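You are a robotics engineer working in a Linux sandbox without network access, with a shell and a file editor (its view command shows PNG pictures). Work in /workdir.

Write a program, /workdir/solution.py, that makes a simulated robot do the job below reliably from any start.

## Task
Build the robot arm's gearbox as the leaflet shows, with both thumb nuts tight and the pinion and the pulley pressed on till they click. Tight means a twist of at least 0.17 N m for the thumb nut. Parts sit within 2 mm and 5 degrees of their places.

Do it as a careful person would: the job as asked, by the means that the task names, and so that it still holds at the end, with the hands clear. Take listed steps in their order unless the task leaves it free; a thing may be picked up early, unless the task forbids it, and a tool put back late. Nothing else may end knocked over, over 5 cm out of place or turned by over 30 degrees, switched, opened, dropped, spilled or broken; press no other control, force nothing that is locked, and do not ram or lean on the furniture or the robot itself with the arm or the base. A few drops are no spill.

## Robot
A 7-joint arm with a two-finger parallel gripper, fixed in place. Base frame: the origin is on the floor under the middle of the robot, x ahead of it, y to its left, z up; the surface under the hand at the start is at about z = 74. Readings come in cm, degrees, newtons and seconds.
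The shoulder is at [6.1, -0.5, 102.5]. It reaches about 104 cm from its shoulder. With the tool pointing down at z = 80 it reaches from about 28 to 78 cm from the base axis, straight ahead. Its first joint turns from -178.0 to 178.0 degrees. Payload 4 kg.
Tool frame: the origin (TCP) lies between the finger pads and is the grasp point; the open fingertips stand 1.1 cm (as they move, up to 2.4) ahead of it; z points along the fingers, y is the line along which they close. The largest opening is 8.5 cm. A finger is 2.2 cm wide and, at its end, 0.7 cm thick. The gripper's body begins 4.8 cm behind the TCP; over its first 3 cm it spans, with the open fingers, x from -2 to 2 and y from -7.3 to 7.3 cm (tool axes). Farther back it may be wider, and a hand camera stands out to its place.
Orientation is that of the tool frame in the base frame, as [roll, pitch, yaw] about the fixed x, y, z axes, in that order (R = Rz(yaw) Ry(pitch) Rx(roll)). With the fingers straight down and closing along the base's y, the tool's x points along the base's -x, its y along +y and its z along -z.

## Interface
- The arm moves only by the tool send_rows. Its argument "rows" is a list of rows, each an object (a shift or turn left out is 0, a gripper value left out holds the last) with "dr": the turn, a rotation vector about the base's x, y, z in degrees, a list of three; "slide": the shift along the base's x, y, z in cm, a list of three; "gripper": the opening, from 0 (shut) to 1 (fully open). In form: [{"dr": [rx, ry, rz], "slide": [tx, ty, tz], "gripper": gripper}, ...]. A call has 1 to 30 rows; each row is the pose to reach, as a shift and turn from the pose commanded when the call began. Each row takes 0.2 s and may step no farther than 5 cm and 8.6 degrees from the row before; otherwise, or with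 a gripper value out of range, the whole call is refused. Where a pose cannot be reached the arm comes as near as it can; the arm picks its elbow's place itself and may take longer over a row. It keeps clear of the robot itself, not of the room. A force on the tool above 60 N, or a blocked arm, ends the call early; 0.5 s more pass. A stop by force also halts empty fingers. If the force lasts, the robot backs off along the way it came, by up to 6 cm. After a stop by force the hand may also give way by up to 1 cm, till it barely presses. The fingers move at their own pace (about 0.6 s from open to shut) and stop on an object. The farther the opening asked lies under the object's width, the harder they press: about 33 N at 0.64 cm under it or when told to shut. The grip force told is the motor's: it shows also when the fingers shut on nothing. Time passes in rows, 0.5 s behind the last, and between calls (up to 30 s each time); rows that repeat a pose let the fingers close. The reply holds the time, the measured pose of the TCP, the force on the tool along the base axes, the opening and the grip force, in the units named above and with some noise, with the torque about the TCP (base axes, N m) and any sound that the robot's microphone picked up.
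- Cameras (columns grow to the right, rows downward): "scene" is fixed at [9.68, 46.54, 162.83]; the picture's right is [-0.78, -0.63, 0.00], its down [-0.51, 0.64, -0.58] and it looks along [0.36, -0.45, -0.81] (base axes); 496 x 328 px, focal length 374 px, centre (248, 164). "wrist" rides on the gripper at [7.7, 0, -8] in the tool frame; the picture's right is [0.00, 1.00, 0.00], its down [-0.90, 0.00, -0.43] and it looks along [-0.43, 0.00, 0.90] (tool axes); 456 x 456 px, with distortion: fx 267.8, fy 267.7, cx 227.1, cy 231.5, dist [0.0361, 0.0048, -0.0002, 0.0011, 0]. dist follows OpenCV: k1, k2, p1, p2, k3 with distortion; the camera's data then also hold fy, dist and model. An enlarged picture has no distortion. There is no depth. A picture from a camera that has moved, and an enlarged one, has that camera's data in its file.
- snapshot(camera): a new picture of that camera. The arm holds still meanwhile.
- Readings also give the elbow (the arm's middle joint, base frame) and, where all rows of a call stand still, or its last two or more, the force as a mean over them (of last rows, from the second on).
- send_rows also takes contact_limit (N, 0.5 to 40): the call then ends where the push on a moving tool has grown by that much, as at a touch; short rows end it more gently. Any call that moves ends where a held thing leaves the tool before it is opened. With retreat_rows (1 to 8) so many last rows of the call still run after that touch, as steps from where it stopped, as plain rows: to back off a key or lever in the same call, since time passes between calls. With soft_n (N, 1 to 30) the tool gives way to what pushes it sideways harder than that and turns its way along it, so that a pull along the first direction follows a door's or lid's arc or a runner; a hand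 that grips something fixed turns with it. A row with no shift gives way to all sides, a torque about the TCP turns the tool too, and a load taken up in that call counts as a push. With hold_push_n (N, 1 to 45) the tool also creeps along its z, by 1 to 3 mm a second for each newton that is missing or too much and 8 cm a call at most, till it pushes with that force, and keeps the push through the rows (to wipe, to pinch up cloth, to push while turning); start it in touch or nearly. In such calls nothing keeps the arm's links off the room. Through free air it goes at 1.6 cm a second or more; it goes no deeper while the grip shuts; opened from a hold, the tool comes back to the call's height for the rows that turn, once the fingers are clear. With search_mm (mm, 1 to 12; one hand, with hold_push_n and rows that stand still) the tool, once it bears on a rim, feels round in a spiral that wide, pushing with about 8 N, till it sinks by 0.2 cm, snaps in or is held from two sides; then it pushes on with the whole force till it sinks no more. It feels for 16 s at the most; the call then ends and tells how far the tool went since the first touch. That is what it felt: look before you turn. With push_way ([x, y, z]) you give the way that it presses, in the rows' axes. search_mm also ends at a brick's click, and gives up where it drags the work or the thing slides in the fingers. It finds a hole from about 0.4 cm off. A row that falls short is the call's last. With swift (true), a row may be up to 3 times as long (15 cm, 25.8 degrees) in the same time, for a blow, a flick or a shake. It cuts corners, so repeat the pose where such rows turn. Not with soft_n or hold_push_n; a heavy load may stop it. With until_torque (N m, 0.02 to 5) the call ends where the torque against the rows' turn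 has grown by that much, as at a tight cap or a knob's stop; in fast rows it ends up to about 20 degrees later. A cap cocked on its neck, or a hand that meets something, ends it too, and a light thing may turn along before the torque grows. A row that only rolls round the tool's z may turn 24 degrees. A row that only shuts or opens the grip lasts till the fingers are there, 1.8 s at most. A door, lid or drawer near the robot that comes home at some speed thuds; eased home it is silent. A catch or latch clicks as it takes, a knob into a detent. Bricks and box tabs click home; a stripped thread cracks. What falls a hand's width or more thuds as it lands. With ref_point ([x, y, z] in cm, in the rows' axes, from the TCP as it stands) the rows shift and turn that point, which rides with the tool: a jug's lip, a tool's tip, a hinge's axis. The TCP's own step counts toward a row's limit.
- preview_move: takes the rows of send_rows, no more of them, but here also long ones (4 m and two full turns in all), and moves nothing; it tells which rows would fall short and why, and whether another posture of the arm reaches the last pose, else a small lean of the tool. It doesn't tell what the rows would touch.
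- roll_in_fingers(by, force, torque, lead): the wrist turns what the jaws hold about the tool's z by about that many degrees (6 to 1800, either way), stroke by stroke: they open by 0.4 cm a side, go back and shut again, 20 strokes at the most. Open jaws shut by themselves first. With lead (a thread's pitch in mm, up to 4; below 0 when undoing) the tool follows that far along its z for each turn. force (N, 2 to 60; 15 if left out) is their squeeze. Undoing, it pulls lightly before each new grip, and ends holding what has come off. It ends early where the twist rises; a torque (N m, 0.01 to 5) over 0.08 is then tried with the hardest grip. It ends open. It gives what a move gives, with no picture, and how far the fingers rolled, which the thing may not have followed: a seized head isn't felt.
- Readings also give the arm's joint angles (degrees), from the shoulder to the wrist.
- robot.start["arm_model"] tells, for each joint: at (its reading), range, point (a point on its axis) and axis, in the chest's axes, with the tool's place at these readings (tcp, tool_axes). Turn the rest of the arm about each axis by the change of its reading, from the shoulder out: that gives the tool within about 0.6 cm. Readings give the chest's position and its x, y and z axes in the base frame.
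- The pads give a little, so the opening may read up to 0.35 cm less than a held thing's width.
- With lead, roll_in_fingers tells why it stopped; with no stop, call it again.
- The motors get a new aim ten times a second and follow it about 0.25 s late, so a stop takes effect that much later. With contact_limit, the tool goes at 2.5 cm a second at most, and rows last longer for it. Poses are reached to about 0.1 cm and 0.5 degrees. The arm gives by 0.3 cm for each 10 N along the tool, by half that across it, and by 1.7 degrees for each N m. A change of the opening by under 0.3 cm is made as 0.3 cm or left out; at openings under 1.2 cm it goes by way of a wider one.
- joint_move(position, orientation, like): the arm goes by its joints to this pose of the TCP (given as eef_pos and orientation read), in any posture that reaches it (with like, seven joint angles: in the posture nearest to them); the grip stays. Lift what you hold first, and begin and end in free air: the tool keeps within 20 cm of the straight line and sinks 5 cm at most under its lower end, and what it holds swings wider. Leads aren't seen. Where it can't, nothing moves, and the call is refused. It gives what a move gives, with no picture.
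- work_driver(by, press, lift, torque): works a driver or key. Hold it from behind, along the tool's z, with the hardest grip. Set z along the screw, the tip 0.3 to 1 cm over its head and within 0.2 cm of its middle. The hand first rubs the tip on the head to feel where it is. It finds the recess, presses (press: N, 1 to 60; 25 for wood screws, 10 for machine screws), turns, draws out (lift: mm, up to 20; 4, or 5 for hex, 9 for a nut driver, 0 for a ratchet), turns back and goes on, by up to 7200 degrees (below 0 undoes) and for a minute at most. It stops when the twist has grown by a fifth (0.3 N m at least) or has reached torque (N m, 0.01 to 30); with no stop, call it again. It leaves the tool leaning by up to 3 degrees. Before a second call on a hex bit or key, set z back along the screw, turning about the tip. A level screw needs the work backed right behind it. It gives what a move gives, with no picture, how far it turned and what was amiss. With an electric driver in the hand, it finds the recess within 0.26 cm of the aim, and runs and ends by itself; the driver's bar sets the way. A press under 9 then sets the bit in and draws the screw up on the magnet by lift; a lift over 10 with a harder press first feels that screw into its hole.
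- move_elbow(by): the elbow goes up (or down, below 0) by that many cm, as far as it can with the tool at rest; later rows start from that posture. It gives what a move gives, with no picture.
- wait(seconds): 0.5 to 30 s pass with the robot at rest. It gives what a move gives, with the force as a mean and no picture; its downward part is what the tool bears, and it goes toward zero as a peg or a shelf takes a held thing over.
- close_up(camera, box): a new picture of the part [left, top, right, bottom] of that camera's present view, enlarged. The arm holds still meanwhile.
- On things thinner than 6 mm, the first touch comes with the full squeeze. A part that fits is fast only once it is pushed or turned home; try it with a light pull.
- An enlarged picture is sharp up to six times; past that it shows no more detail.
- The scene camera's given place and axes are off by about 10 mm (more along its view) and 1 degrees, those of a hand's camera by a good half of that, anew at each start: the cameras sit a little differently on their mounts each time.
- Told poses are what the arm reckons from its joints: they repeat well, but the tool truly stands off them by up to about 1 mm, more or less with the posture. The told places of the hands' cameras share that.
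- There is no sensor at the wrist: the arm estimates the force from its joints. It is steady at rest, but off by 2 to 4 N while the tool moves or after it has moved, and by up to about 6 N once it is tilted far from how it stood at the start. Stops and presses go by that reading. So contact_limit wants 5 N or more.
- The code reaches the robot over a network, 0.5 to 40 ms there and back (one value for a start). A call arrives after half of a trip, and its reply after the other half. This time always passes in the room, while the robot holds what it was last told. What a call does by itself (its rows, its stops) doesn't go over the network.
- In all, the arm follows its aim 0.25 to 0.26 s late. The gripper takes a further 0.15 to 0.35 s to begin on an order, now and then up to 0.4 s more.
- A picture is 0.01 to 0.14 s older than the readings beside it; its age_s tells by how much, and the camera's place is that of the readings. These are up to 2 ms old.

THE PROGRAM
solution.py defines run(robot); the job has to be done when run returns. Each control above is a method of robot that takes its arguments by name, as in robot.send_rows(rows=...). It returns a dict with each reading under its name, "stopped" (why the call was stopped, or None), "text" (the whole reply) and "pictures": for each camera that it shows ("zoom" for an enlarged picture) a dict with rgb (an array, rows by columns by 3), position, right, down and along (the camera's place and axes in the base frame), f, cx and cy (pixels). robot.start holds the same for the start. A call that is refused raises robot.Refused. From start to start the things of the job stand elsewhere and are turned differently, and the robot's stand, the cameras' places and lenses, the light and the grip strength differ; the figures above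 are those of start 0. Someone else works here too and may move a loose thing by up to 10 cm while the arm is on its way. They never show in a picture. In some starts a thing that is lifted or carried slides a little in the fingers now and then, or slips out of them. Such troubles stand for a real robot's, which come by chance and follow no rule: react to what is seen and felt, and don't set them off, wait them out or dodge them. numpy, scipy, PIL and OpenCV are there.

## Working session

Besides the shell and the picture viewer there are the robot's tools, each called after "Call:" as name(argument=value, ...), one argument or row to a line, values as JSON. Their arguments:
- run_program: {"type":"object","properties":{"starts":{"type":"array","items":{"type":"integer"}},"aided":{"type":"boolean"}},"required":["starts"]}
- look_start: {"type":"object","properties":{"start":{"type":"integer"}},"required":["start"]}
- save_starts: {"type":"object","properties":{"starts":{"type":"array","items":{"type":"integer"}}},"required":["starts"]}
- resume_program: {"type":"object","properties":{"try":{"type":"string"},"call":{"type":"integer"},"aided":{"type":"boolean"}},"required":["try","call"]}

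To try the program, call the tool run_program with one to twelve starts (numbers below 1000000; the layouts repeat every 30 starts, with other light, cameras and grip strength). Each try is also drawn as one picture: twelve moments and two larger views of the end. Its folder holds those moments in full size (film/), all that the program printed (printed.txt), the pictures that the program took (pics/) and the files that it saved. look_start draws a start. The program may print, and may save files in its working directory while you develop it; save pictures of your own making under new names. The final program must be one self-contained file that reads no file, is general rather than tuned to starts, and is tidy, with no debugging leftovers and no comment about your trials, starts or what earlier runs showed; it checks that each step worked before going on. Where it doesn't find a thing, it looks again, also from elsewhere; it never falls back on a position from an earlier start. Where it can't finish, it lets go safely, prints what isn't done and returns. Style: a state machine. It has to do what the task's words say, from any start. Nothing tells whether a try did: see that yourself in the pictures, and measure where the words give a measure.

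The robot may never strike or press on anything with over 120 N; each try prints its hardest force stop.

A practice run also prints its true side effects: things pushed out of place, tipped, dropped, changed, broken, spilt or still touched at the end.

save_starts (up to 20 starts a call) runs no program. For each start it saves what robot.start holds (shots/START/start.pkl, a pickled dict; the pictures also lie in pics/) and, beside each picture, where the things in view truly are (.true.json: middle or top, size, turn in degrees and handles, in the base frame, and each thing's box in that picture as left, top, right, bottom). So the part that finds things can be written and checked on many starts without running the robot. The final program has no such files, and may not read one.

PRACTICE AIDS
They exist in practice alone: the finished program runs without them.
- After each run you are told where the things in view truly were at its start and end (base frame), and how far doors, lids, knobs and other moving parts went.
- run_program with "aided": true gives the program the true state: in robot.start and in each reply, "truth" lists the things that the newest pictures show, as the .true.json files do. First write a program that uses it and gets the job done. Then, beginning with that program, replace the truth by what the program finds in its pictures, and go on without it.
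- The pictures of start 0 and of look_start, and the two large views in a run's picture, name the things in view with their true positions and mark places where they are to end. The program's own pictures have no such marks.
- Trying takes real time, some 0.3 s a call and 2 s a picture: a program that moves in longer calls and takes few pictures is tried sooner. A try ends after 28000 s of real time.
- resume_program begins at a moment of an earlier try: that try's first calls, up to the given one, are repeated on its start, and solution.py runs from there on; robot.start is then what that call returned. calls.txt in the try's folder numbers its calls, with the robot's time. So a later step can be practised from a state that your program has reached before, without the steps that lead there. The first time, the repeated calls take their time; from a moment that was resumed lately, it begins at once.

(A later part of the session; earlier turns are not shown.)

```bash
cd /workdir; cut -c1-200 runs/045_start27/log.txt | tail -80
```

```text
[363] exam [60.1  -1.26 78.61] 89.77 -0.22 T [([82.7, 18.1, 76.6], 49), ([53.7, 30.5, 75.1], 0)]
[369] ELBOW [  11.5   32.2   32.4   83.3  -17.9   69.5 -101.7]
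[370]       [   6.2   31.    23.3   83.1  -12.8   68.4 -105.9] [ 0.   -0.02  0.01] None
[371] fallen double gear [57.49 -4.45 81.25] [(0, np.float64(6.2), -0.4), (90, np.float64(6.3), -0.23), (137, np.float64(6.3), -0.43), (180, np.float64(6.2), -0.42), (96, np.float64(0.4), 0.07)]
[371] exam [60.1  -2.89 76.88] 95.70 0.07 T [([82.7, 18.1, 76.6], 49), ([53.7, 30.5, 75.1], 0)]
[379] fallen double gear [74.78 -9.88 76.  ] [(0, np.float64(0.0), -0.41), (90, np.float64(-0.0), -0.26), (137, np.float64(-0.0), -0.46), (180, np.float64(0.0), -0.44), (0, np.float64(1.0), -0.42), (9
[379] exam [76.61 -8.6  76.54] 89.61 -0.26 T [([82.7, 18.1, 76.6], 49), ([53.7, 30.5, 75.1], 0)]
[382] ELBOW [-41.4  39.2 -35.9  83.5  24.3  64.9  67.2]
[383]       [-33.3  36.1 -21.   83.8  13.8  62.5  75.8] [ 0.02 -0.   -0.02] None
[387] fallen double gear [ 52.78 -20.8   76.8 ] [(0, np.float64(-0.0), -0.38), (90, np.float64(-0.0), -0.37), (137, np.float64(0.0), -0.44), (180, np.float64(-0.0), -0.38), (0, np.float64(1.8), -0.39)
[387] exam [ 55.17 -20.95  75.56] 0.30 -0.36 T [([82.7, 18.1, 76.6], 49), ([53.7, 30.5, 75.1], 0)]
[394] fallen double gear [ 52.68 -14.8   76.8 ] [(0, np.float64(0.0), -0.4), (91, np.float64(0.1), -0.39), (137, np.float64(-0.0), -0.44), (180, np.float64(0.0), -0.37), (0, np.float64(1.8), -0.38), (
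[394] exam [ 52.91 -15.62  78.36] 90.17 -0.31 T [([82.7, 18.1, 76.6], 49), ([53.7, 30.5, 75.1], 0)]
[394] TROUBLE the double gear is nowhere to be seen None T [([82.7, 18.1, 76.6], 49), ([53.7, 30.5, 75.1], 0)]
[394] -- recover gear on axle 1
[395] GAVEUP gear on axle 1 T [([53.7, 30.5, 75.1], 0)]
[395] -- fetch thumb nut 1
[398] look [-0.1  -0.02  0.01] 0.43 0.72 lean -22.30
[398] -- pick thumb nut 1
[399] grasp Grasp(cost=np.float64(-0.5319221792704119), station=(array([66.04,  7.67, 77.09]), np.float64(-1.0862468007594512), -22), width=2.14, opening=3.54) laying (np.float64(-22.0), np.float64(0.
[402] grip 2.21 [0.85 0.02 3.02] 0.51
[403] -- aim thumb nut 1
[412] PUT [ 81.7  -17.53  75.18] ([81.9, -17.3, 74.9], 45, 97.0)
[412] TROUBLE sabotage None T [([59.3, -26.7, 74.7], 0), ([81.9, -17.3, 74.9], 45)]
[412] -- recover thumb nut 1
[413] -- search thumb nut 1
[422] fallen thumb nut [74.78 -9.88 76.  ] [(0, np.float64(0.1), -0.13), (49, np.float64(0.0), -0.12), (90, np.float64(-0.0), 0.25), (180, np.float64(-0.0), -0.19), (0, np.float64(1.0), -0.22), (49, n
[422] exam [ 77.77 -11.5   75.05] 90.42 0.25 T [([59.3, -26.7, 74.7], 0), ([81.9, -17.3, 74.9], 45)]
[425] identify [ 81.18 -17.16  75.  ] [('thumb nut', 0.41), ('bearing', 0.26)]
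[430] ELBOW [-42.1  69.3 -43.8  38.7   6.5  67.8  72.7]
[431]       [-37.   65.3 -21.1  39.7 -16.9  68.2  81.6] [ 0.01 -0.02 -0.03] None
[432] fallen thumb nut [ 81.14 -17.26  75.  ] [(0, np.float64(0.0), 0.58), (48, np.float64(-0.0), 1.14), (90, np.float64(-0.0), 0.25), (180, np.float64(0.0), 0.44), (48, np.float64(-0.1), 1.01)]
[432] exam [ 81.92 -17.33  74.92] 48.43 1.14 T [([59.3, -26.7, 74.7], 0)]
[432] -- fetch thumb nut 1
[432] -- pick thumb nut 1
[434] grasp Grasp(cost=np.float64(0.03446505536258704), station=(array([ 79.95, -16.99,  76.8 ]), 350.41465437270733, 24), width=2.14, opening=3.54) laying (np.float64(-24.5), np.float64(0.16533598046
[437] grip 2.18 [ 1.37 -0.03  3.19] 0.57
[438] -- set_down thumb nut 1
[440] load [ 1.37 -0.03  3.19] 0.57 firm [-0.  0.  0.] 0.57 sunk [-0.  0.  0.] 0.57
[443] laid [ 61.88 -15.99  74.73] 0.01 1.65 lean -24.00 [ 0.02 -0.    0.01] False [-12.   73.9  17.1  32.1 -14.8  99.1   5.3]
[445] -- fetch thumb nut 1
[447] look [-0.04  0.05  0.01] 0.50 0.83 lean 0.10
[447] -- pick thumb nut 1
[448] grasp Grasp(cost=np.float64(-1.4916438520919109), station=(array([ 61.85, -15.93,  76.86]), np.float64(341.5487514273584), 0), width=2.14, opening=3.54) laying (np.float64(0.0), np.float64(0.0))
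[451] grip 2.18 [0.07 0.01 2.8 ] 0.45
[452] -- aim thumb nut 1
[453] RECOVERED thumb nut 1 2 T [([59.3, -26.7, 74.7], 0)]
[455] load [0.07 0.01 2.8 ] 0.45 firm [ 0.  0. -0.] 0.43 sunk [-0.04  0.01 -0.04] 0.45
[458] laid [ 61.83 -15.96  74.7 ] -0.00 0.07 lean 0.00 [-0.02  0.03 -0.  ] True [ -8.   53.6  15.3  76.6 -15.6  51.9  11.3]
[460] -- fetch bearing
[462] look [-0.03  0.06  0.05] 0.86 1.07 lean -21.90
[462] -- pick bearing
[463] grasp Grasp(cost=np.float64(-0.5567241013023659), station=(array([ 50.88, -32.46,  76.76]), np.float64(325.04253827227666), -22), width=3.47, opening=4.87) laying (np.float64(-22.0), np.float64(
[466] grip 3.43 [0.75 0.01 2.65] 0.85
[467] -- aim bearing
[476] PUT [ 82.16 -17.12  75.93] ([82.5, -17.1, 75.6], 50, 98.0)
[476] TROUBLE sabotage None T [([82.5, -17.1, 75.6], 50)]
[476] -- recover bearing
[476] -- search bearing
[479] identify [ 81.21 -17.05  75.  ] [('bearing', 0.35), ('pillar', 0.33)]
[480] identify [ 65.64 -19.93  75.  ] [('short spacer', 0.93), ('pillar', 0.26)]
[486] fallen bearing [ 81.2  -17.06  75.  ] [(0, np.float64(-0.0), 0.43), (90, np.float64(-0.0), 0.25), (50, np.float64(0.0), 0.87)]
[486] exam [ 82.49 -17.07  75.68] 49.94 0.87 T [([82.5, -17.1, 75.6], 50)]
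[486] -- fetch bearing
[486] -- pick bearing
[488] grasp Grasp(cost=np.float64(-0.5022849361905828), station=(array([ 80.62, -17.08,  76.67]), 0.4502560963529163, 40), width=3.47, opening=4.87) laying (np.float64(-10.0), np.float64(0.06733446411
[491] grip 3.43 [0.86 0.01 2.47] 0.85
[492] -- set_down bearing
[494] load [0.86 0.01 2.47] 0.85 firm [ 0.  0. -0.] 0.84 sunk [ 0.  0. -0.] 0.84
[497] laid [ 57.93 -37.63  74.56] 0.05 0.11 lean -10.00 [ 0.05 -0.01  0.01] False [-30.5  69.5  18.6  40.4 -17.   81.8   6.9]
[499] -- fetch bearing
[501] look [-0.05  0.06  0.05] 0.84 1.05 lean -0.10
[501] -- pick bearing
[502] grasp Grasp(cost=np.float64(-1.4972715958155167), station=(array([ 57.88, -37.57,  76.86]), np.float64(323.21616197198483), 0), width=3.47, opening=4.87) laying (np.float64(0.0), np.float64(0.0)
[505] grip 3.43 [0.07 0.01 2.83] 0.83
[506] -- aim bearing
[507] RECOVERED bearing 2 T [([57.9, -37.7, 77.6], 0)]
[509] load [0.07 0.01 2.83] 0.83 firm [-0. -0.  0.] 0.83 sunk [-0. -0.  0.] 0.83
[512] laid [ 57.88 -37.63  74.54] 0.03 0.06 lean 0.00 [-0.   -0.02  0.03] False [-28.9  60.9  17.3  59.5 -17.4  61.8  10. ]
[514] -- withdraw 
```

Call:
run_program(
  starts=[111,102,92,93,94,95,96,97,98,99,100,101],
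  aided=false,
)

```text
start 111: the program ran to its end; ended at 1082 s after 456 calls; force stops 0; side effects: none; picture: runs/046_start111/film.png
truly, at the start (base frame, cm): gearbox frame middle [57.5, 3.0, 80.0], turned -90.0 degrees; steel axle middle [49.6, -16.5, 77.3], turned -107.0 degrees; steel axle middle [48.3, -20.7, 77.3], turned -107.0 degrees; steel axle middle [47.0, -24.9, 77.3], turned -107.0 degrees; double gear middle [47.1, -5.3, 75.1], turned -86.0 degrees; double gear middle [49.7, 33.4, 75.1], turned 125.0 degrees; output gear middle [36.1, 26.6, 76.0], turned 43.0 degrees; short spacer middle [67.1, -16.0, 74.6], turned 45.0 degrees; short spacer middle [65.8, -20.9, 74.6], turned 120.0 degrees; long spacer middle [71.0, -6.8, 75.2], turned 149.0 degrees; pillar middle [65.4, -5.0, 75.8], turned -23.0 degrees; pillar middle [73.1, -23.4, 75.8], turned -162.0 degrees; gearbox bridge middle [69.4, 10.1, 74.5], turned 84.0 degrees; ball bearing middle [81.1, 32.9, 74.5], turned -82.0 degrees; motor pinion middle [74.4, 26.9, 74.7], turned -127.0 degrees; thumb nut middle [74.4, -28.0, 74.7], turned -25.0 degrees
truly, at the end (base frame, cm): gearbox frame middle [57.5, 3.0, 80.0], turned -90.0 degrees; steel axle middle [57.5, 5.2, 81.9], turned 26.0 degrees; steel axle middle [57.5, 1.8, 81.9], turned 44.0 degrees; double gear middle [57.5, 5.1, 81.4], turned 32.0 degrees; double gear middle [57.5, 1.8, 82.6], turned 176.0 degrees; output gear middle [57.5, -1.6, 84.7], turned -96.0 degrees; pillar middle [57.6, -6.2, 82.0], turned 134.0 degrees; gearbox bridge middle [57.5, 3.0, 84.4], turned -90.0 degrees; ball bearing middle [57.6, -1.6, 84.9], turned -119.0 degrees; thumb nut middle [57.5, -6.2, 85.6], turned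 -119.0 degrees; thumb nut middle [57.5, 12.2, 85.6], turned -22.0 degrees; belt pulley middle [57.5, -1.6, 86.3], turned -111.0 degrees; axle rack middle [48.3, -20.7, 74.9], turned -107.0 degrees
The gearbox is built.

start 102: the program ran to its end; ended at 1033 s after 458 calls; force stops 0; side effects: none; picture: runs/046_start102/film.png
truly, at the start (base frame, cm): gearbox frame middle [55.1, 5.2, 80.0], turned 176.0 degrees; steel axle middle [49.3, -11.1, 77.3], turned -76.0 degrees; steel axle middle [50.4, -15.4, 77.3], turned -76.0 degrees; steel axle middle [51.5, -19.7, 77.3], turned -76.0 degrees; double gear middle [49.1, 37.1, 75.1], turned -49.0 degrees; double gear middle [49.4, 15.4, 75.1], turned -1.0 degrees; output gear middle [73.1, 6.5, 76.0], turned -165.0 degrees; short spacer middle [42.3, -20.1, 74.6], turned -153.0 degrees; long spacer middle [64.8, -3.4, 75.2], turned 170.0 degrees; pillar middle [70.9, -3.3, 75.8], turned 108.0 degrees; pillar middle [65.0, -23.3, 75.8], turned 54.0 degrees; gearbox bridge middle [69.1, 18.0, 74.5], turned 0.0 degrees; ball bearing middle [76.6, 32.9, 74.5], turned 3.0 degrees; motor pinion middle [55.3, 23.4, 74.7], turned -36.0 degrees; thumb nut middle [64.0, -18.4, 74.7], turned -136.0 degrees; thumb nut middle [58.3, -32.4, 74.7], turned -35.0 degrees
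truly, at the end (base frame, cm): gearbox frame middle [55.1, 5.2, 80.0], turned 176.0 degrees; steel axle middle [57.3, 5.1, 81.9], turned -51.0 degrees; steel axle middle [53.9, 5.3, 81.9], turned -50.0 degrees; double gear middle [53.9, 5.3, 82.6], turned -77.0 degrees; double gear middle [57.3, 5.0, 81.4], turned -79.0 degrees; output gear middle [50.5, 5.4, 84.7], turned 177.0 degrees; pillar middle [64.3, 4.5, 82.0], turned 103.0 degrees; pillar middle [45.9, 5.8, 82.0], turned 79.0 degrees; gearbox bridge middle [55.1, 5.2, 84.4], turned 176.0 degrees; ball bearing middle [50.5, 5.5, 84.9], turned -30.0 degrees; motor pinion middle [60.7, 4.8, 81.0], turned -41.0 degrees; thumb nut middle [64.3, 4.6, 85.6], turned -148.0 degrees; thumb nut middle [45.9, 5.8, 85.6], turned -21.0 degrees; belt pulley middle [50.5, 5.4, 86.3], turned 124.0 degrees; axle rack middle [50.4, -15.4, 74.9], turned -76.0 degrees
truly, parts that move: motor shaft turns from 0 (shut) to 360 (open) degrees: 0 at the start, 0 to 0 on the way, 0 at the end
The gearbox is built.

start 92: the program ran to its end; ended at 1067 s after 468 calls; force stops 0; side effects: none; picture: runs/046_start92/film.png
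truly, at the start (base frame, cm): gearbox frame middle [43.4, 35.0, 80.0], turned 172.0 degrees; steel axle middle [48.4, 15.4, 77.3], turned -79.0 degrees; steel axle middle [49.3, 11.1, 77.3], turned -79.0 degrees; steel axle middle [50.2, 6.8, 77.3], turned -79.0 degrees; double gear middle [73.1, 38.5, 75.1], turned 7.0 degrees; double gear middle [51.9, 54.3, 75.1], turned -137.0 degrees; output gear middle [45.9, 24.1, 76.0], turned 59.0 degrees; short spacer middle [37.0, 25.0, 74.6], turned 87.0 degrees; short spacer middle [72.3, 10.4, 74.6], turned 114.0 degrees; long spacer middle [30.7, 11.3, 75.2], turned 55.0 degrees; pillar middle [63.3, 20.7, 75.8], turned -13.0 degrees; pillar middle [59.6, 27.6, 75.8], turned 85.0 degrees; gearbox bridge middle [65.3, 35.8, 74.5], turned -89.0 degrees; ball bearing middle [41.2, 49.7, 74.5], turned -25.0 degrees; motor pinion middle [55.8, 63.3, 74.7], turned 25.0 degrees; thumb nut middle [63.3, 4.8, 74.7], turned -57.0 degrees
truly, at the end (base frame, cm): gearbox frame middle [43.4, 35.0, 80.0], turned 173.0 degrees; steel axle middle [45.6, 34.7, 81.9], turned -145.0 degrees; steel axle middle [42.2, 35.2, 81.9], turned -147.0 degrees; double gear middle [42.2, 35.2, 82.6], turned -39.0 degrees; double gear middle [45.6, 34.7, 81.4], turned 172.0 degrees; output gear middle [38.8, 35.6, 84.7], turned 20.0 degrees; pillar middle [34.2, 36.2, 82.0], turned -40.0 degrees; pillar middle [52.5, 33.8, 82.0], turned 47.0 degrees; gearbox bridge middle [43.4, 35.1, 84.4], turned 173.0 degrees; ball bearing middle [38.8, 35.6, 84.9], turned -83.0 degrees; motor pinion middle [48.9, 34.3, 81.0], turned -114.0 degrees; thumb nut middle [34.3, 36.2, 85.6], turned -80.0 degrees; thumb nut middle [52.5, 33.8, 85.6], turned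 30.0 degrees; belt pulley middle [38.8, 35.6, 86.3], turned -78.0 degrees; axle rack middle [49.3, 11.1, 74.9], turned -79.0 degrees
truly, parts that move: motor shaft turns from 0 (shut) to 360 (open) degrees: 0 at the start, -0.1 to 1.5 on the way, 1.4 at the end
The gearbox is built.

start 93: the program ran to its end; ended at 1105 s after 484 calls; force stops 0; side effects: none; picture: runs/046_start93/film.png
truly, at the start (base frame, cm): gearbox frame middle [57.5, 13.0, 80.0], turned -90.0 degrees; steel axle middle [48.2, 6.9, 77.3], turned -126.0 degrees; steel axle middle [45.5, 3.4, 77.3], turned -126.0 degrees; steel axle middle [42.9, -0.2, 77.3], turned -126.0 degrees; double gear middle [48.3, 32.3, 75.1], turned 177.0 degrees; double gear middle [79.5, 43.2, 75.1], turned -178.0 degrees; output gear middle [63.8, 34.7, 76.0], turned -100.0 degrees; short spacer middle [73.0, -10.4, 74.6], turned -85.0 degrees; short spacer middle [44.6, -6.7, 74.6], turned -41.0 degrees; long spacer middle [47.4, -13.6, 75.2], turned -46.0 degrees; pillar middle [67.0, 16.1, 75.8], turned -99.0 degrees; pillar middle [60.7, -8.0, 75.8], turned -93.0 degrees; gearbox bridge middle [77.1, 25.5, 74.5], turned 93.0 degrees; ball bearing middle [37.9, 31.1, 74.5], turned 65.0 degrees; motor pinion middle [47.3, 14.6, 74.7], turned 113.0 degrees; thumb nut middle [70.5, 0.7, 74.7], turned -13.0 degrees
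truly, at the end (base frame, cm): gearbox frame middle [57.5, 13.0, 80.0], turned -90.0 degrees; steel axle middle [57.5, 15.2, 81.9], turned -48.0 degrees; steel axle middle [57.5, 11.8, 81.9], turned -65.0 degrees; double gear middle [57.5, 15.2, 81.4], turned -119.0 degrees; double gear middle [57.6, 11.8, 82.6], turned -93.0 degrees; output gear middle [57.5, 8.4, 84.7], turned -44.0 degrees; pillar middle [57.5, 22.1, 82.0], turned -20.0 degrees; gearbox bridge middle [57.5, 13.0, 84.4], turned -90.0 degrees; ball bearing middle [57.6, 8.4, 84.9], turned 152.0 degrees; thumb nut middle [57.5, 22.2, 85.6], turned 64.0 degrees; thumb nut middle [57.6, 3.8, 85.6], turned -28.0 degrees; belt pulley middle [57.5, 8.4, 86.3], turned -47.0 degrees; axle rack middle [45.6, 3.4, 74.9], turned -126.0 degrees
bridge: the fingers could not get round the bridge
bearing: stopped in row 7: the held thing left the tool; the commanded pose is now the measured one
The gearbox is built.

start 94: the program ran to its end; ended at 1193 s after 559 calls; force stops 0; side effects: none; picture: runs/046_start94/film.png
truly, at the start (base frame, cm): gearbox frame middle [56.9, 3.8, 80.0], turned -2.0 degrees; steel axle middle [61.8, -4.1, 77.3], turned -90.0 degrees; steel axle middle [61.8, -8.5, 77.3], turned -90.0 degrees; steel axle middle [61.9, -12.9, 77.3], turned -90.0 degrees; double gear middle [48.7, 20.7, 75.1], turned -61.0 degrees; double gear middle [53.9, 31.3, 75.1], turned -106.0 degrees; output gear middle [59.5, 40.8, 76.0], turned 156.0 degrees; short spacer middle [66.3, 15.7, 74.6], turned 30.0 degrees; short spacer middle [71.7, -24.7, 74.6], turned 134.0 degrees; long spacer middle [70.9, -32.4, 75.2], turned 149.0 degrees; pillar middle [49.4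, -15.5, 75.8], turned 142.0 degrees; pillar middle [51.1, -6.7, 75.8], turned -53.0 degrees; gearbox bridge middle [72.6, 6.6, 74.5], turned -91.0 degrees; ball bearing middle [60.7, 14.3, 74.5], turned 26.0 degrees; motor pinion middle [84.9, 28.6, 74.7], turned -69.0 degrees; thumb nut middle [46.8, -4.4, 74.7], turned -162.0 degrees
truly, at the end (base frame, cm): gearbox frame middle [56.9, 3.8, 80.0], turned -2.0 degrees; steel axle middle [54.7, 3.9, 81.9], turned -31.0 degrees; steel axle middle [58.1, 3.8, 81.9], turned -40.0 degrees; double gear middle [54.7, 3.9, 81.4], turned -77.0 degrees; double gear middle [58.1, 3.8, 82.6], turned -150.0 degrees; output gear middle [61.5, 3.7, 84.7], turned 120.0 degrees; pillar middle [66.1, 3.5, 82.0], turned 142.0 degrees; pillar middle [47.7, 4.0, 82.0], turned -42.0 degrees; gearbox bridge middle [56.9, 3.8, 84.4], turned -2.0 degrees; ball bearing middle [61.5, 3.6, 84.9], turned -14.0 degrees; motor pinion middle [51.3, 4.0, 81.0], turned -2.0 degrees; thumb nut middle [47.7, 4.1, 85.6], turned -113.0 degrees; thumb nut middle [66.1, 3.6, 85.6], turned 23.0 degrees; belt pulley middle [61.5, 3.7, 86.3], turned -57.0 degrees; axle rack middle [61.8, -8.5, 74.9], turned -90.0 degrees
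pinion: the fingers missed the pinion
output gear: stopped in row 1: the held thing left the tool; the commanded pose is now the measured one
pillar 2: stopped in row 9: the held thing left the tool; the commanded pose is now the measured one
The gearbox is built.

start 95: the program ran to its end; ended at 1047 s after 459 calls; force stops 0; side effects: none; picture: runs/046_start95/film.png
truly, at the start (base frame, cm): gearbox frame middle [48.0, 20.6, 80.0], turned 159.0 degrees; steel axle middle [54.2, 1.2, 77.3], turned -83.0 degrees; steel axle middle [54.7, -3.2, 77.3], turned -83.0 degrees; steel axle middle [55.2, -7.6, 77.3], turned -83.0 degrees; double gear middle [41.4, 34.4, 75.1], turned 20.0 degrees; double gear middle [63.3, 41.2, 75.1], turned -81.0 degrees; output gear middle [42.7, 57.0, 76.0], turned 149.0 degrees; short spacer middle [49.3, 32.3, 74.6], turned -152.0 degrees; short spacer middle [62.6, -19.8, 74.6], turned -86.0 degrees; long spacer middle [45.6, -8.2, 75.2], turned 22.0 degrees; pillar middle [69.3, 33.6, 75.8], turned -178.0 degrees; pillar middle [70.0, 1.4, 75.8], turned -172.0 degrees; gearbox bridge middle [71.9, 15.0, 74.5], turned -92.0 degrees; ball bearing middle [60.0, 55.9, 74.5], turned 36.0 degrees; motor pinion middle [53.6, 37.1, 74.7], turned -64.0 degrees; thumb nut middle [64.9, 5.2, 74.7], turned 91.0 degrees
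truly, at the end (base frame, cm): gearbox frame middle [47.9, 20.6, 80.0], turned 160.0 degrees; steel axle middle [50.0, 19.8, 81.9], turned -63.0 degrees; steel axle middle [46.8, 21.0, 81.9], turned -63.0 degrees; double gear middle [50.0, 19.8, 81.4], turned -51.0 degrees; double gear middle [46.8, 20.9, 82.6], turned -127.0 degrees; output gear middle [43.6, 22.1, 84.7], turned 68.0 degrees; pillar middle [56.6, 17.3, 82.0], turned 130.0 degrees; pillar middle [39.3, 23.8, 82.0], turned 103.0 degrees; gearbox bridge middle [47.9, 20.5, 84.4], turned 160.0 degrees; ball bearing middle [43.6, 22.1, 84.9], turned -34.0 degrees; motor pinion middle [53.2, 18.6, 81.0], turned -128.0 degrees; thumb nut middle [39.3, 23.8, 85.6], turned 48.0 degrees; thumb nut middle [56.6, 17.4, 85.6], turned -4.0 degrees; belt pulley middle [43.6, 22.1, 86.3], turned -95.0 degrees; axle rack middle [54.7, -3.2, 74.9], turned -83.0 degrees
gear on axle 2: the fingers missed the double gear
The gearbox is built.

start 96: the program ran to its end; ended at 1055 s after 457 calls; force stops 0; side effects: none; picture: runs/046_start96/film.png
truly, at the start (base frame, cm): gearbox frame middle [45.9, 18.4, 80.0], turned -89.0 degrees; steel axle middle [56.4, 7.5, 77.3], turned -72.0 degrees; steel axle middle [57.7, 3.3, 77.3], turned -72.0 degrees; steel axle middle [59.1, -0.8, 77.3], turned -72.0 degrees; double gear middle [44.1, 38.2, 75.1], turned -172.0 degrees; double gear middle [58.6, 27.8, 75.1], turned -16.0 degrees; output gear middle [50.7, 48.3, 76.0], turned 150.0 degrees; short spacer middle [53.3, 16.4, 74.6], turned 124.0 degrees; short spacer middle [58.5, 21.3, 74.6], turned 82.0 degrees; long spacer middle [60.9, -8.5, 75.2], turned -110.0 degrees;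 pillar middle [68.9, 3.9, 75.8], turned 64.0 degrees; pillar middle [64.5, -16.7, 75.8], turned -50.0 degrees; gearbox bridge middle [66.0, 18.0, 74.5], turned -90.0 degrees; ball bearing middle [72.9, 15.1, 74.5], turned -70.0 degrees; motor pinion middle [73.7, 31.5, 74.7], turned -78.0 degrees; thumb nut middle [66.1, 35.6, 74.7], turned 16.0 degrees
truly, at the end (base frame, cm): gearbox frame middle [45.9, 18.4, 80.0], turned -89.0 degrees; steel axle middle [45.9, 20.6, 81.9], turned 49.0 degrees; steel axle middle [45.9, 17.2, 81.9], turned 49.0 degrees; double gear middle [46.0, 17.2, 82.6], turned -121.0 degrees; double gear middle [45.9, 20.6, 81.4], turned 61.0 degrees; output gear middle [46.0, 13.8, 84.7], turned -166.0 degrees; pillar middle [45.8, 27.5, 82.0], turned 160.0 degrees; gearbox bridge middle [45.9, 18.3, 84.4], turned -89.0 degrees; ball bearing middle [46.0, 13.8, 84.9], turned -139.0 degrees; thumb nut middle [46.1, 9.2, 85.6], turned 79.0 degrees; thumb nut middle [45.7, 27.5, 85.6], turned 152.0 degrees; belt pulley middle [46.0, 13.8, 86.3], turned -35.0 degrees; axle rack middle [57.7, 3.3, 74.9], turned -72.0 degrees
thumb nut 2: the fingers missed the thumb nut
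The gearbox is built.

start 97: the program ran to its end; ended at 1384 s after 591 calls; force stops 0; side effects: none; picture: runs/046_start97/film.png
truly, at the start (base frame, cm): gearbox frame middle [52.5, 8.0, 80.0], turned -90.0 degrees; steel axle middle [48.2, -9.6, 77.3], turned -96.0 degrees; steel axle middle [47.8, -14.0, 77.3], turned -96.0 degrees; steel axle middle [47.3, -18.4, 77.3], turned -96.0 degrees; double gear middle [34.5, 25.5, 75.1], turned -73.0 degrees; double gear middle [57.9, 25.9, 75.1], turned -134.0 degrees; output gear middle [64.0, 39.6, 76.0], turned -95.0 degrees; short spacer middle [62.1, -13.6, 74.6], turned 163.0 degrees; short spacer middle [60.2, -2.1, 74.6], turned -99.0 degrees; long spacer middle [73.2, -12.7, 75.2], turned -115.0 degrees; pillar middle [61.1, 8.8, 75.8], turned 135.0 degrees; pillar middle [37.6, 8.7, 75.8], turned -6.0 degrees; gearbox bridge middle [69.2, 3.2, 74.5], turned -85.0 degrees; ball bearing middle [68.5, 26.2, 74.5], turned -50.0 degrees; motor pinion middle [44.0, 21.0, 74.7], turned -83.0 degrees; thumb nut middle [57.5, -12.3, 74.7], turned 12.0 degrees
truly, at the end (base frame, cm): gearbox frame middle [52.6, 7.9, 80.0], turned -90.0 degrees; steel axle middle [52.6, 10.1, 81.9], turned 45.0 degrees; steel axle middle [52.6, 6.7, 81.9], turned 83.0 degrees; double gear middle [52.6, 6.7, 82.6], turned -9.0 degrees; double gear middle [52.6, 10.1, 81.4], turned -61.0 degrees; output gear middle [52.9, 3.4, 84.7], turned -29.0 degrees; pillar middle [52.5, 17.1, 82.0], turned -168.0 degrees; gearbox bridge middle [52.7, 7.9, 84.4], turned -90.0 degrees; ball bearing middle [52.9, 3.4, 85.4], turned 140.0 degrees; thumb nut middle [52.7, -1.3, 85.6], turned -95.0 degrees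; thumb nut middle [52.6, 17.1, 85.6], turned 112.0 degrees; belt pulley middle [53.0, 3.4, 86.6], turned 58.0 degrees; axle rack middle [47.8, -14.0, 74.9], turned -96.0 degrees
gear on axle 2: the fingers missed the double gear
bridge: stopped in row 4: the held thing left the tool; the commanded pose is now the measured one
bridge: the fingers could not get round the bridge
bearing: the bearing stands proud
bearing: the bearing is not at its place
bearing: the bearing stands proud
bearing: the bearing stands proud
pulley: the pulley does not click
pulley: the pulley does not click
pulley: the pulley does not click
Not done: pulley (not felt to be fast)

start 98: the program ran to its end; ended at 2197 s after 928 calls; force stops 0; side effects: cr worn was pushed out of place; picture: runs/046_start98/film.png
truly, at the start (base frame, cm): gearbox frame middle [48.4, 35.3, 80.0], turned 176.0 degrees; steel axle middle [54.7, -10.6, 77.3], turned -78.0 degrees; steel axle middle [55.6, -14.9, 77.3], turned -78.0 degrees; steel axle middle [56.5, -19.3, 77.3], turned -78.0 degrees; double gear middle [51.7, 13.2, 75.1], turned 157.0 degrees; double gear middle [34.5, 20.3, 75.1], turned -83.0 degrees; output gear middle [51.1, 3.4, 76.0], turned -75.0 degrees; short spacer middle [46.1, -7.8, 74.6], turned 144.0 degrees; short spacer middle [70.5, -12.7, 74.6], turned -2.0 degrees; long spacer middle [65.4, -19.3, 75.2], turned 134.0 degrees; pillar middle [49.5, -25.7, 75.8], turned -123.0 degrees; pillar middle [72.7, 1.4, 75.8], turned 99.0 degrees; gearbox bridge middle [62.3, 13.5, 74.5], turned -95.0 degrees; ball bearing middle [35.8, 5.7, 74.5], turned 112.0 degrees; motor pinion middle [71.6, 21.0, 74.7], turned 140.0 degrees; thumb nut middle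 [66.4, -7.9, 74.7], turned -15.0 degrees
truly, at the end (base frame, cm): gearbox frame middle [48.2, 35.2, 80.0], turned 176.0 degrees; steel axle middle [47.0, 35.3, 81.9], turned -20.0 degrees; double gear middle [47.0, 35.3, 82.6], turned 144.0 degrees; double gear middle [50.4, 35.0, 81.4], turned -110.0 degrees; output gear middle [43.8, 35.6, 84.7], turned 8.0 degrees; pillar middle [39.0, 35.8, 82.0], turned -100.0 degrees; gearbox bridge middle [48.2, 35.2, 84.4], turned 176.0 degrees; ball bearing middle [43.8, 35.6, 85.4], turned 75.0 degrees; motor pinion middle [53.8, 34.8, 81.0], turned 105.0 degrees; thumb nut middle [39.0, 35.8, 85.6], turned -26.0 degrees; thumb nut middle [57.4, 34.6, 85.6], turned -23.0 degrees; belt pulley middle [52.4, 23.3, 74.7], turned -49.0 degrees
spacer on axle 1: stopped in row 15: the held thing left the tool; the commanded pose is now the measured one
output gear: stopped in row 10: the held thing left the tool; the commanded pose is now the measured one
bridge: the bridge met something on its way down
bridge: the fingers could not get round the bridge
bridge: the fingers could not get round the bridge
bridge: the fingers missed the bridge
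bridge: the fingers missed the bridge
bridge: stopped in row 5: the held thing left the tool; the commanded pose is now the measured one
bearing: stopped in row 12: the held thing left the tool; the commanded pose is now the measured one
bearing: the bearing is not at its place
bearing: the bearing is not at its place
bearing: the bearing is not at its place
bearing: the bearing is not at its place
bearing: the bearing is not at its place
bearing: the bearing is not at its place
bearing: the bearing is not at its place
bearing: the bearing is not at its place
bearing: the bearing is not at its place
bearing: the bearing is not at its place
bearing: the bearing is not at its place
bearing: the bearing is not at its place
bearing: the bearing is not at its place
bearing: the bearing is not at its place
Not done: bearing, pulley

start 99: the program ran to its end; ended at 1055 s after 453 calls; force stops 0; side effects: none; picture: runs/046_start99/film.png
truly, at the start (base frame, cm): gearbox frame middle [52.5, 13.0, 80.0], turned -90.0 degrees; steel axle middle [49.2, -6.2, 77.3], turned -94.0 degrees; steel axle middle [48.9, -10.6, 77.3], turned -94.0 degrees; steel axle middle [48.6, -15.0, 77.3], turned -94.0 degrees; double gear middle [51.3, 32.5, 75.1], turned 86.0 degrees; double gear middle [39.3, 11.1, 75.1], turned 119.0 degrees; output gear middle [63.5, 46.1, 76.0], turned -144.0 degrees; short spacer middle [37.3, -9.5, 74.6], turned 145.0 degrees; short spacer middle [44.7, 4.8, 74.6], turned 74.0 degrees; long spacer middle [60.6, -0.2, 75.2], turned 166.0 degrees; pillar middle [66.1, -1.2, 75.8], turned 20.0 degrees; pillar middle [73.4, 6.8, 75.8], turned -1.0 degrees; gearbox bridge middle [64.2, 14.5, 74.5], turned -92.0 degrees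; ball bearing middle [66.6, 39.0, 74.5], turned -4.0 degrees; motor pinion middle [47.9, 41.3, 74.7], turned -39.0 degrees; thumb nut middle [77.9, -11.8, 74.7], turned 167.0 degrees
truly, at the end (base frame, cm): gearbox frame middle [52.6, 12.8, 80.0], turned -90.0 degrees; steel axle middle [52.6, 15.0, 81.9], turned 48.0 degrees; steel axle middle [52.6, 11.7, 81.9], turned 46.0 degrees; double gear middle [52.6, 11.7, 82.6], turned 120.0 degrees; output gear middle [52.5, 8.3, 84.7], turned -89.0 degrees; pillar middle [52.5, 3.7, 82.0], turned -54.0 degrees; gearbox bridge middle [52.5, 12.9, 84.4], turned -90.0 degrees; ball bearing middle [52.5, 8.3, 84.9], turned 58.0 degrees; thumb nut middle [52.5, 3.6, 85.6], turned -104.0 degrees; thumb nut middle [52.6, 22.0, 85.6], turned 45.0 degrees; belt pulley middle [52.5, 8.3, 86.3], turned -29.0 degrees; axle rack middle [48.9, -10.6, 74.9], turned -94.0 degrees
The gearbox is built.

start 100: the program ran to its end; ended at 1080 s after 467 calls; force stops 0; side effects: none; picture: runs/046_start100/film.png
truly, at the start (base frame, cm): gearbox frame middle [60.2, 8.5, 80.0], turned 89.0 degrees; steel axle middle [54.3, -10.1, 77.3], turned -104.0 degrees; steel axle middle [53.3, -14.4, 77.3], turned -104.0 degrees; steel axle middle [52.2, -18.7, 77.3], turned -104.0 degrees; double gear middle [43.8, 5.0, 75.1], turned -81.0 degrees; double gear middle [56.5, 27.1, 75.1], turned -158.0 degrees; output gear middle [83.2, 38.4, 76.0], turned -49.0 degrees; short spacer middle [37.9, -12.6, 74.6], turned 17.0 degrees; short spacer middle [51.7, 8.6, 74.6], turned -13.0 degrees; long spacer middle [68.9, -5.4, 75.2], turned 167.0 degrees; pillar middle [59.5, -19.4, 75.8], turned -68.0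 degrees; pillar middle [73.4, -20.9, 75.8], turned 110.0 degrees; gearbox bridge middle [71.0, 8.0, 74.5], turned -90.0 degrees; ball bearing middle [47.9, 19.9, 74.5], turned 62.0 degrees; motor pinion middle [64.6, 32.0, 74.7], turned 56.0 degrees; thumb nut middle [69.1, -16.3, 74.7], turned -22.0 degrees
truly, at the end (base frame, cm): gearbox frame middle [60.1, 8.5, 80.0], turned 89.0 degrees; steel axle middle [60.1, 6.4, 81.9], turned 46.0 degrees; steel axle middle [60.2, 9.7, 81.9], turned 45.0 degrees; double gear middle [60.1, 6.4, 81.4], turned -16.0 degrees; double gear middle [60.2, 9.7, 82.6], turned -93.0 degrees; output gear middle [60.2, 13.1, 84.7], turned 0.0 degrees; pillar middle [59.9, -0.7, 82.0], turned 38.0 degrees; gearbox bridge middle [60.1, 8.5, 84.4], turned 89.0 degrees; ball bearing middle [60.3, 13.1, 84.9], turned 121.0 degrees; thumb nut middle [59.9, -0.6, 85.6], turned 64.0 degrees; thumb nut middle [60.4, 17.7, 85.6], turned -155.0 degrees; belt pulley middle [60.2, 13.1, 86.3], turned -118.0 degrees; axle rack middle [53.2, -14.4, 74.9], turned -104.0 degrees
pinion: the pinion is not where it was
The gearbox is built.

start 101: the program ran to its end; ended at 1013 s after 439 calls; force stops 0; side effects: none; picture: runs/046_start101/film.png
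truly, at the start (base frame, cm): gearbox frame middle [49.9, 12.8, 80.0], turned -19.0 degrees; steel axle middle [53.3, 0.6, 77.3], turned -97.0 degrees; steel axle middle [52.8, -3.7, 77.3], turned -97.0 degrees; steel axle middle [52.3, -8.1, 77.3], turned -97.0 degrees; double gear middle [48.3, 25.5, 75.1], turned 21.0 degrees; double gear middle [72.7, 30.7, 75.1], turned -19.0 degrees; output gear middle [68.6, 41.9, 76.0], turned -169.0 degrees; short spacer middle [65.2, 2.3, 74.6], turned -30.0 degrees; short spacer middle [45.7, -19.0, 74.6], turned 83.0 degrees; long spacer middle [61.6, -2.1, 75.2], turned -55.0 degrees; pillar middle [66.0, 18.9, 75.8], turned -122.0 degrees; pillar middle [62.5, -13.8, 75.8], turned 162.0 degrees; gearbox bridge middle [70.9, 0.9, 74.5], turned -85.0 degrees; ball bearing middle [72.9, 22.3, 74.5], turned -119.0 degrees; motor pinion middle [64.8, 27.5, 74.7], turned 101.0 degrees; thumb nut middle [42.0, -1.7, 74.7], turned -50.0 degrees
truly, at the end (base frame, cm): gearbox frame middle [49.9, 12.8, 80.0], turned -19.0 degrees; steel axle middle [47.8, 13.5, 81.9], turned -58.0 degrees; steel axle middle [51.0, 12.4, 81.9], turned -153.0 degrees; double gear middle [47.8, 13.5, 81.4], turned -19.0 degrees; double gear middle [51.0, 12.4, 82.6], turned -50.0 degrees; output gear middle [54.3, 11.2, 84.7], turned 143.0 degrees; pillar middle [41.2, 15.8, 82.0], turned -156.0 degrees; gearbox bridge middle [49.9, 12.8, 84.4], turned -19.0 degrees; ball bearing middle [54.3, 11.2, 84.9], turned -177.0 degrees; thumb nut middle [41.2, 15.8, 85.6], turned -83.0 degrees; thumb nut middle [58.5, 9.7, 85.6], turned 15.0 degrees; belt pulley middle [54.3, 11.2, 86.3], turned 170.0 degrees; axle rack middle [52.8, -3.8,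 74.9], turned -97.0 degrees
The gearbox is built.
```

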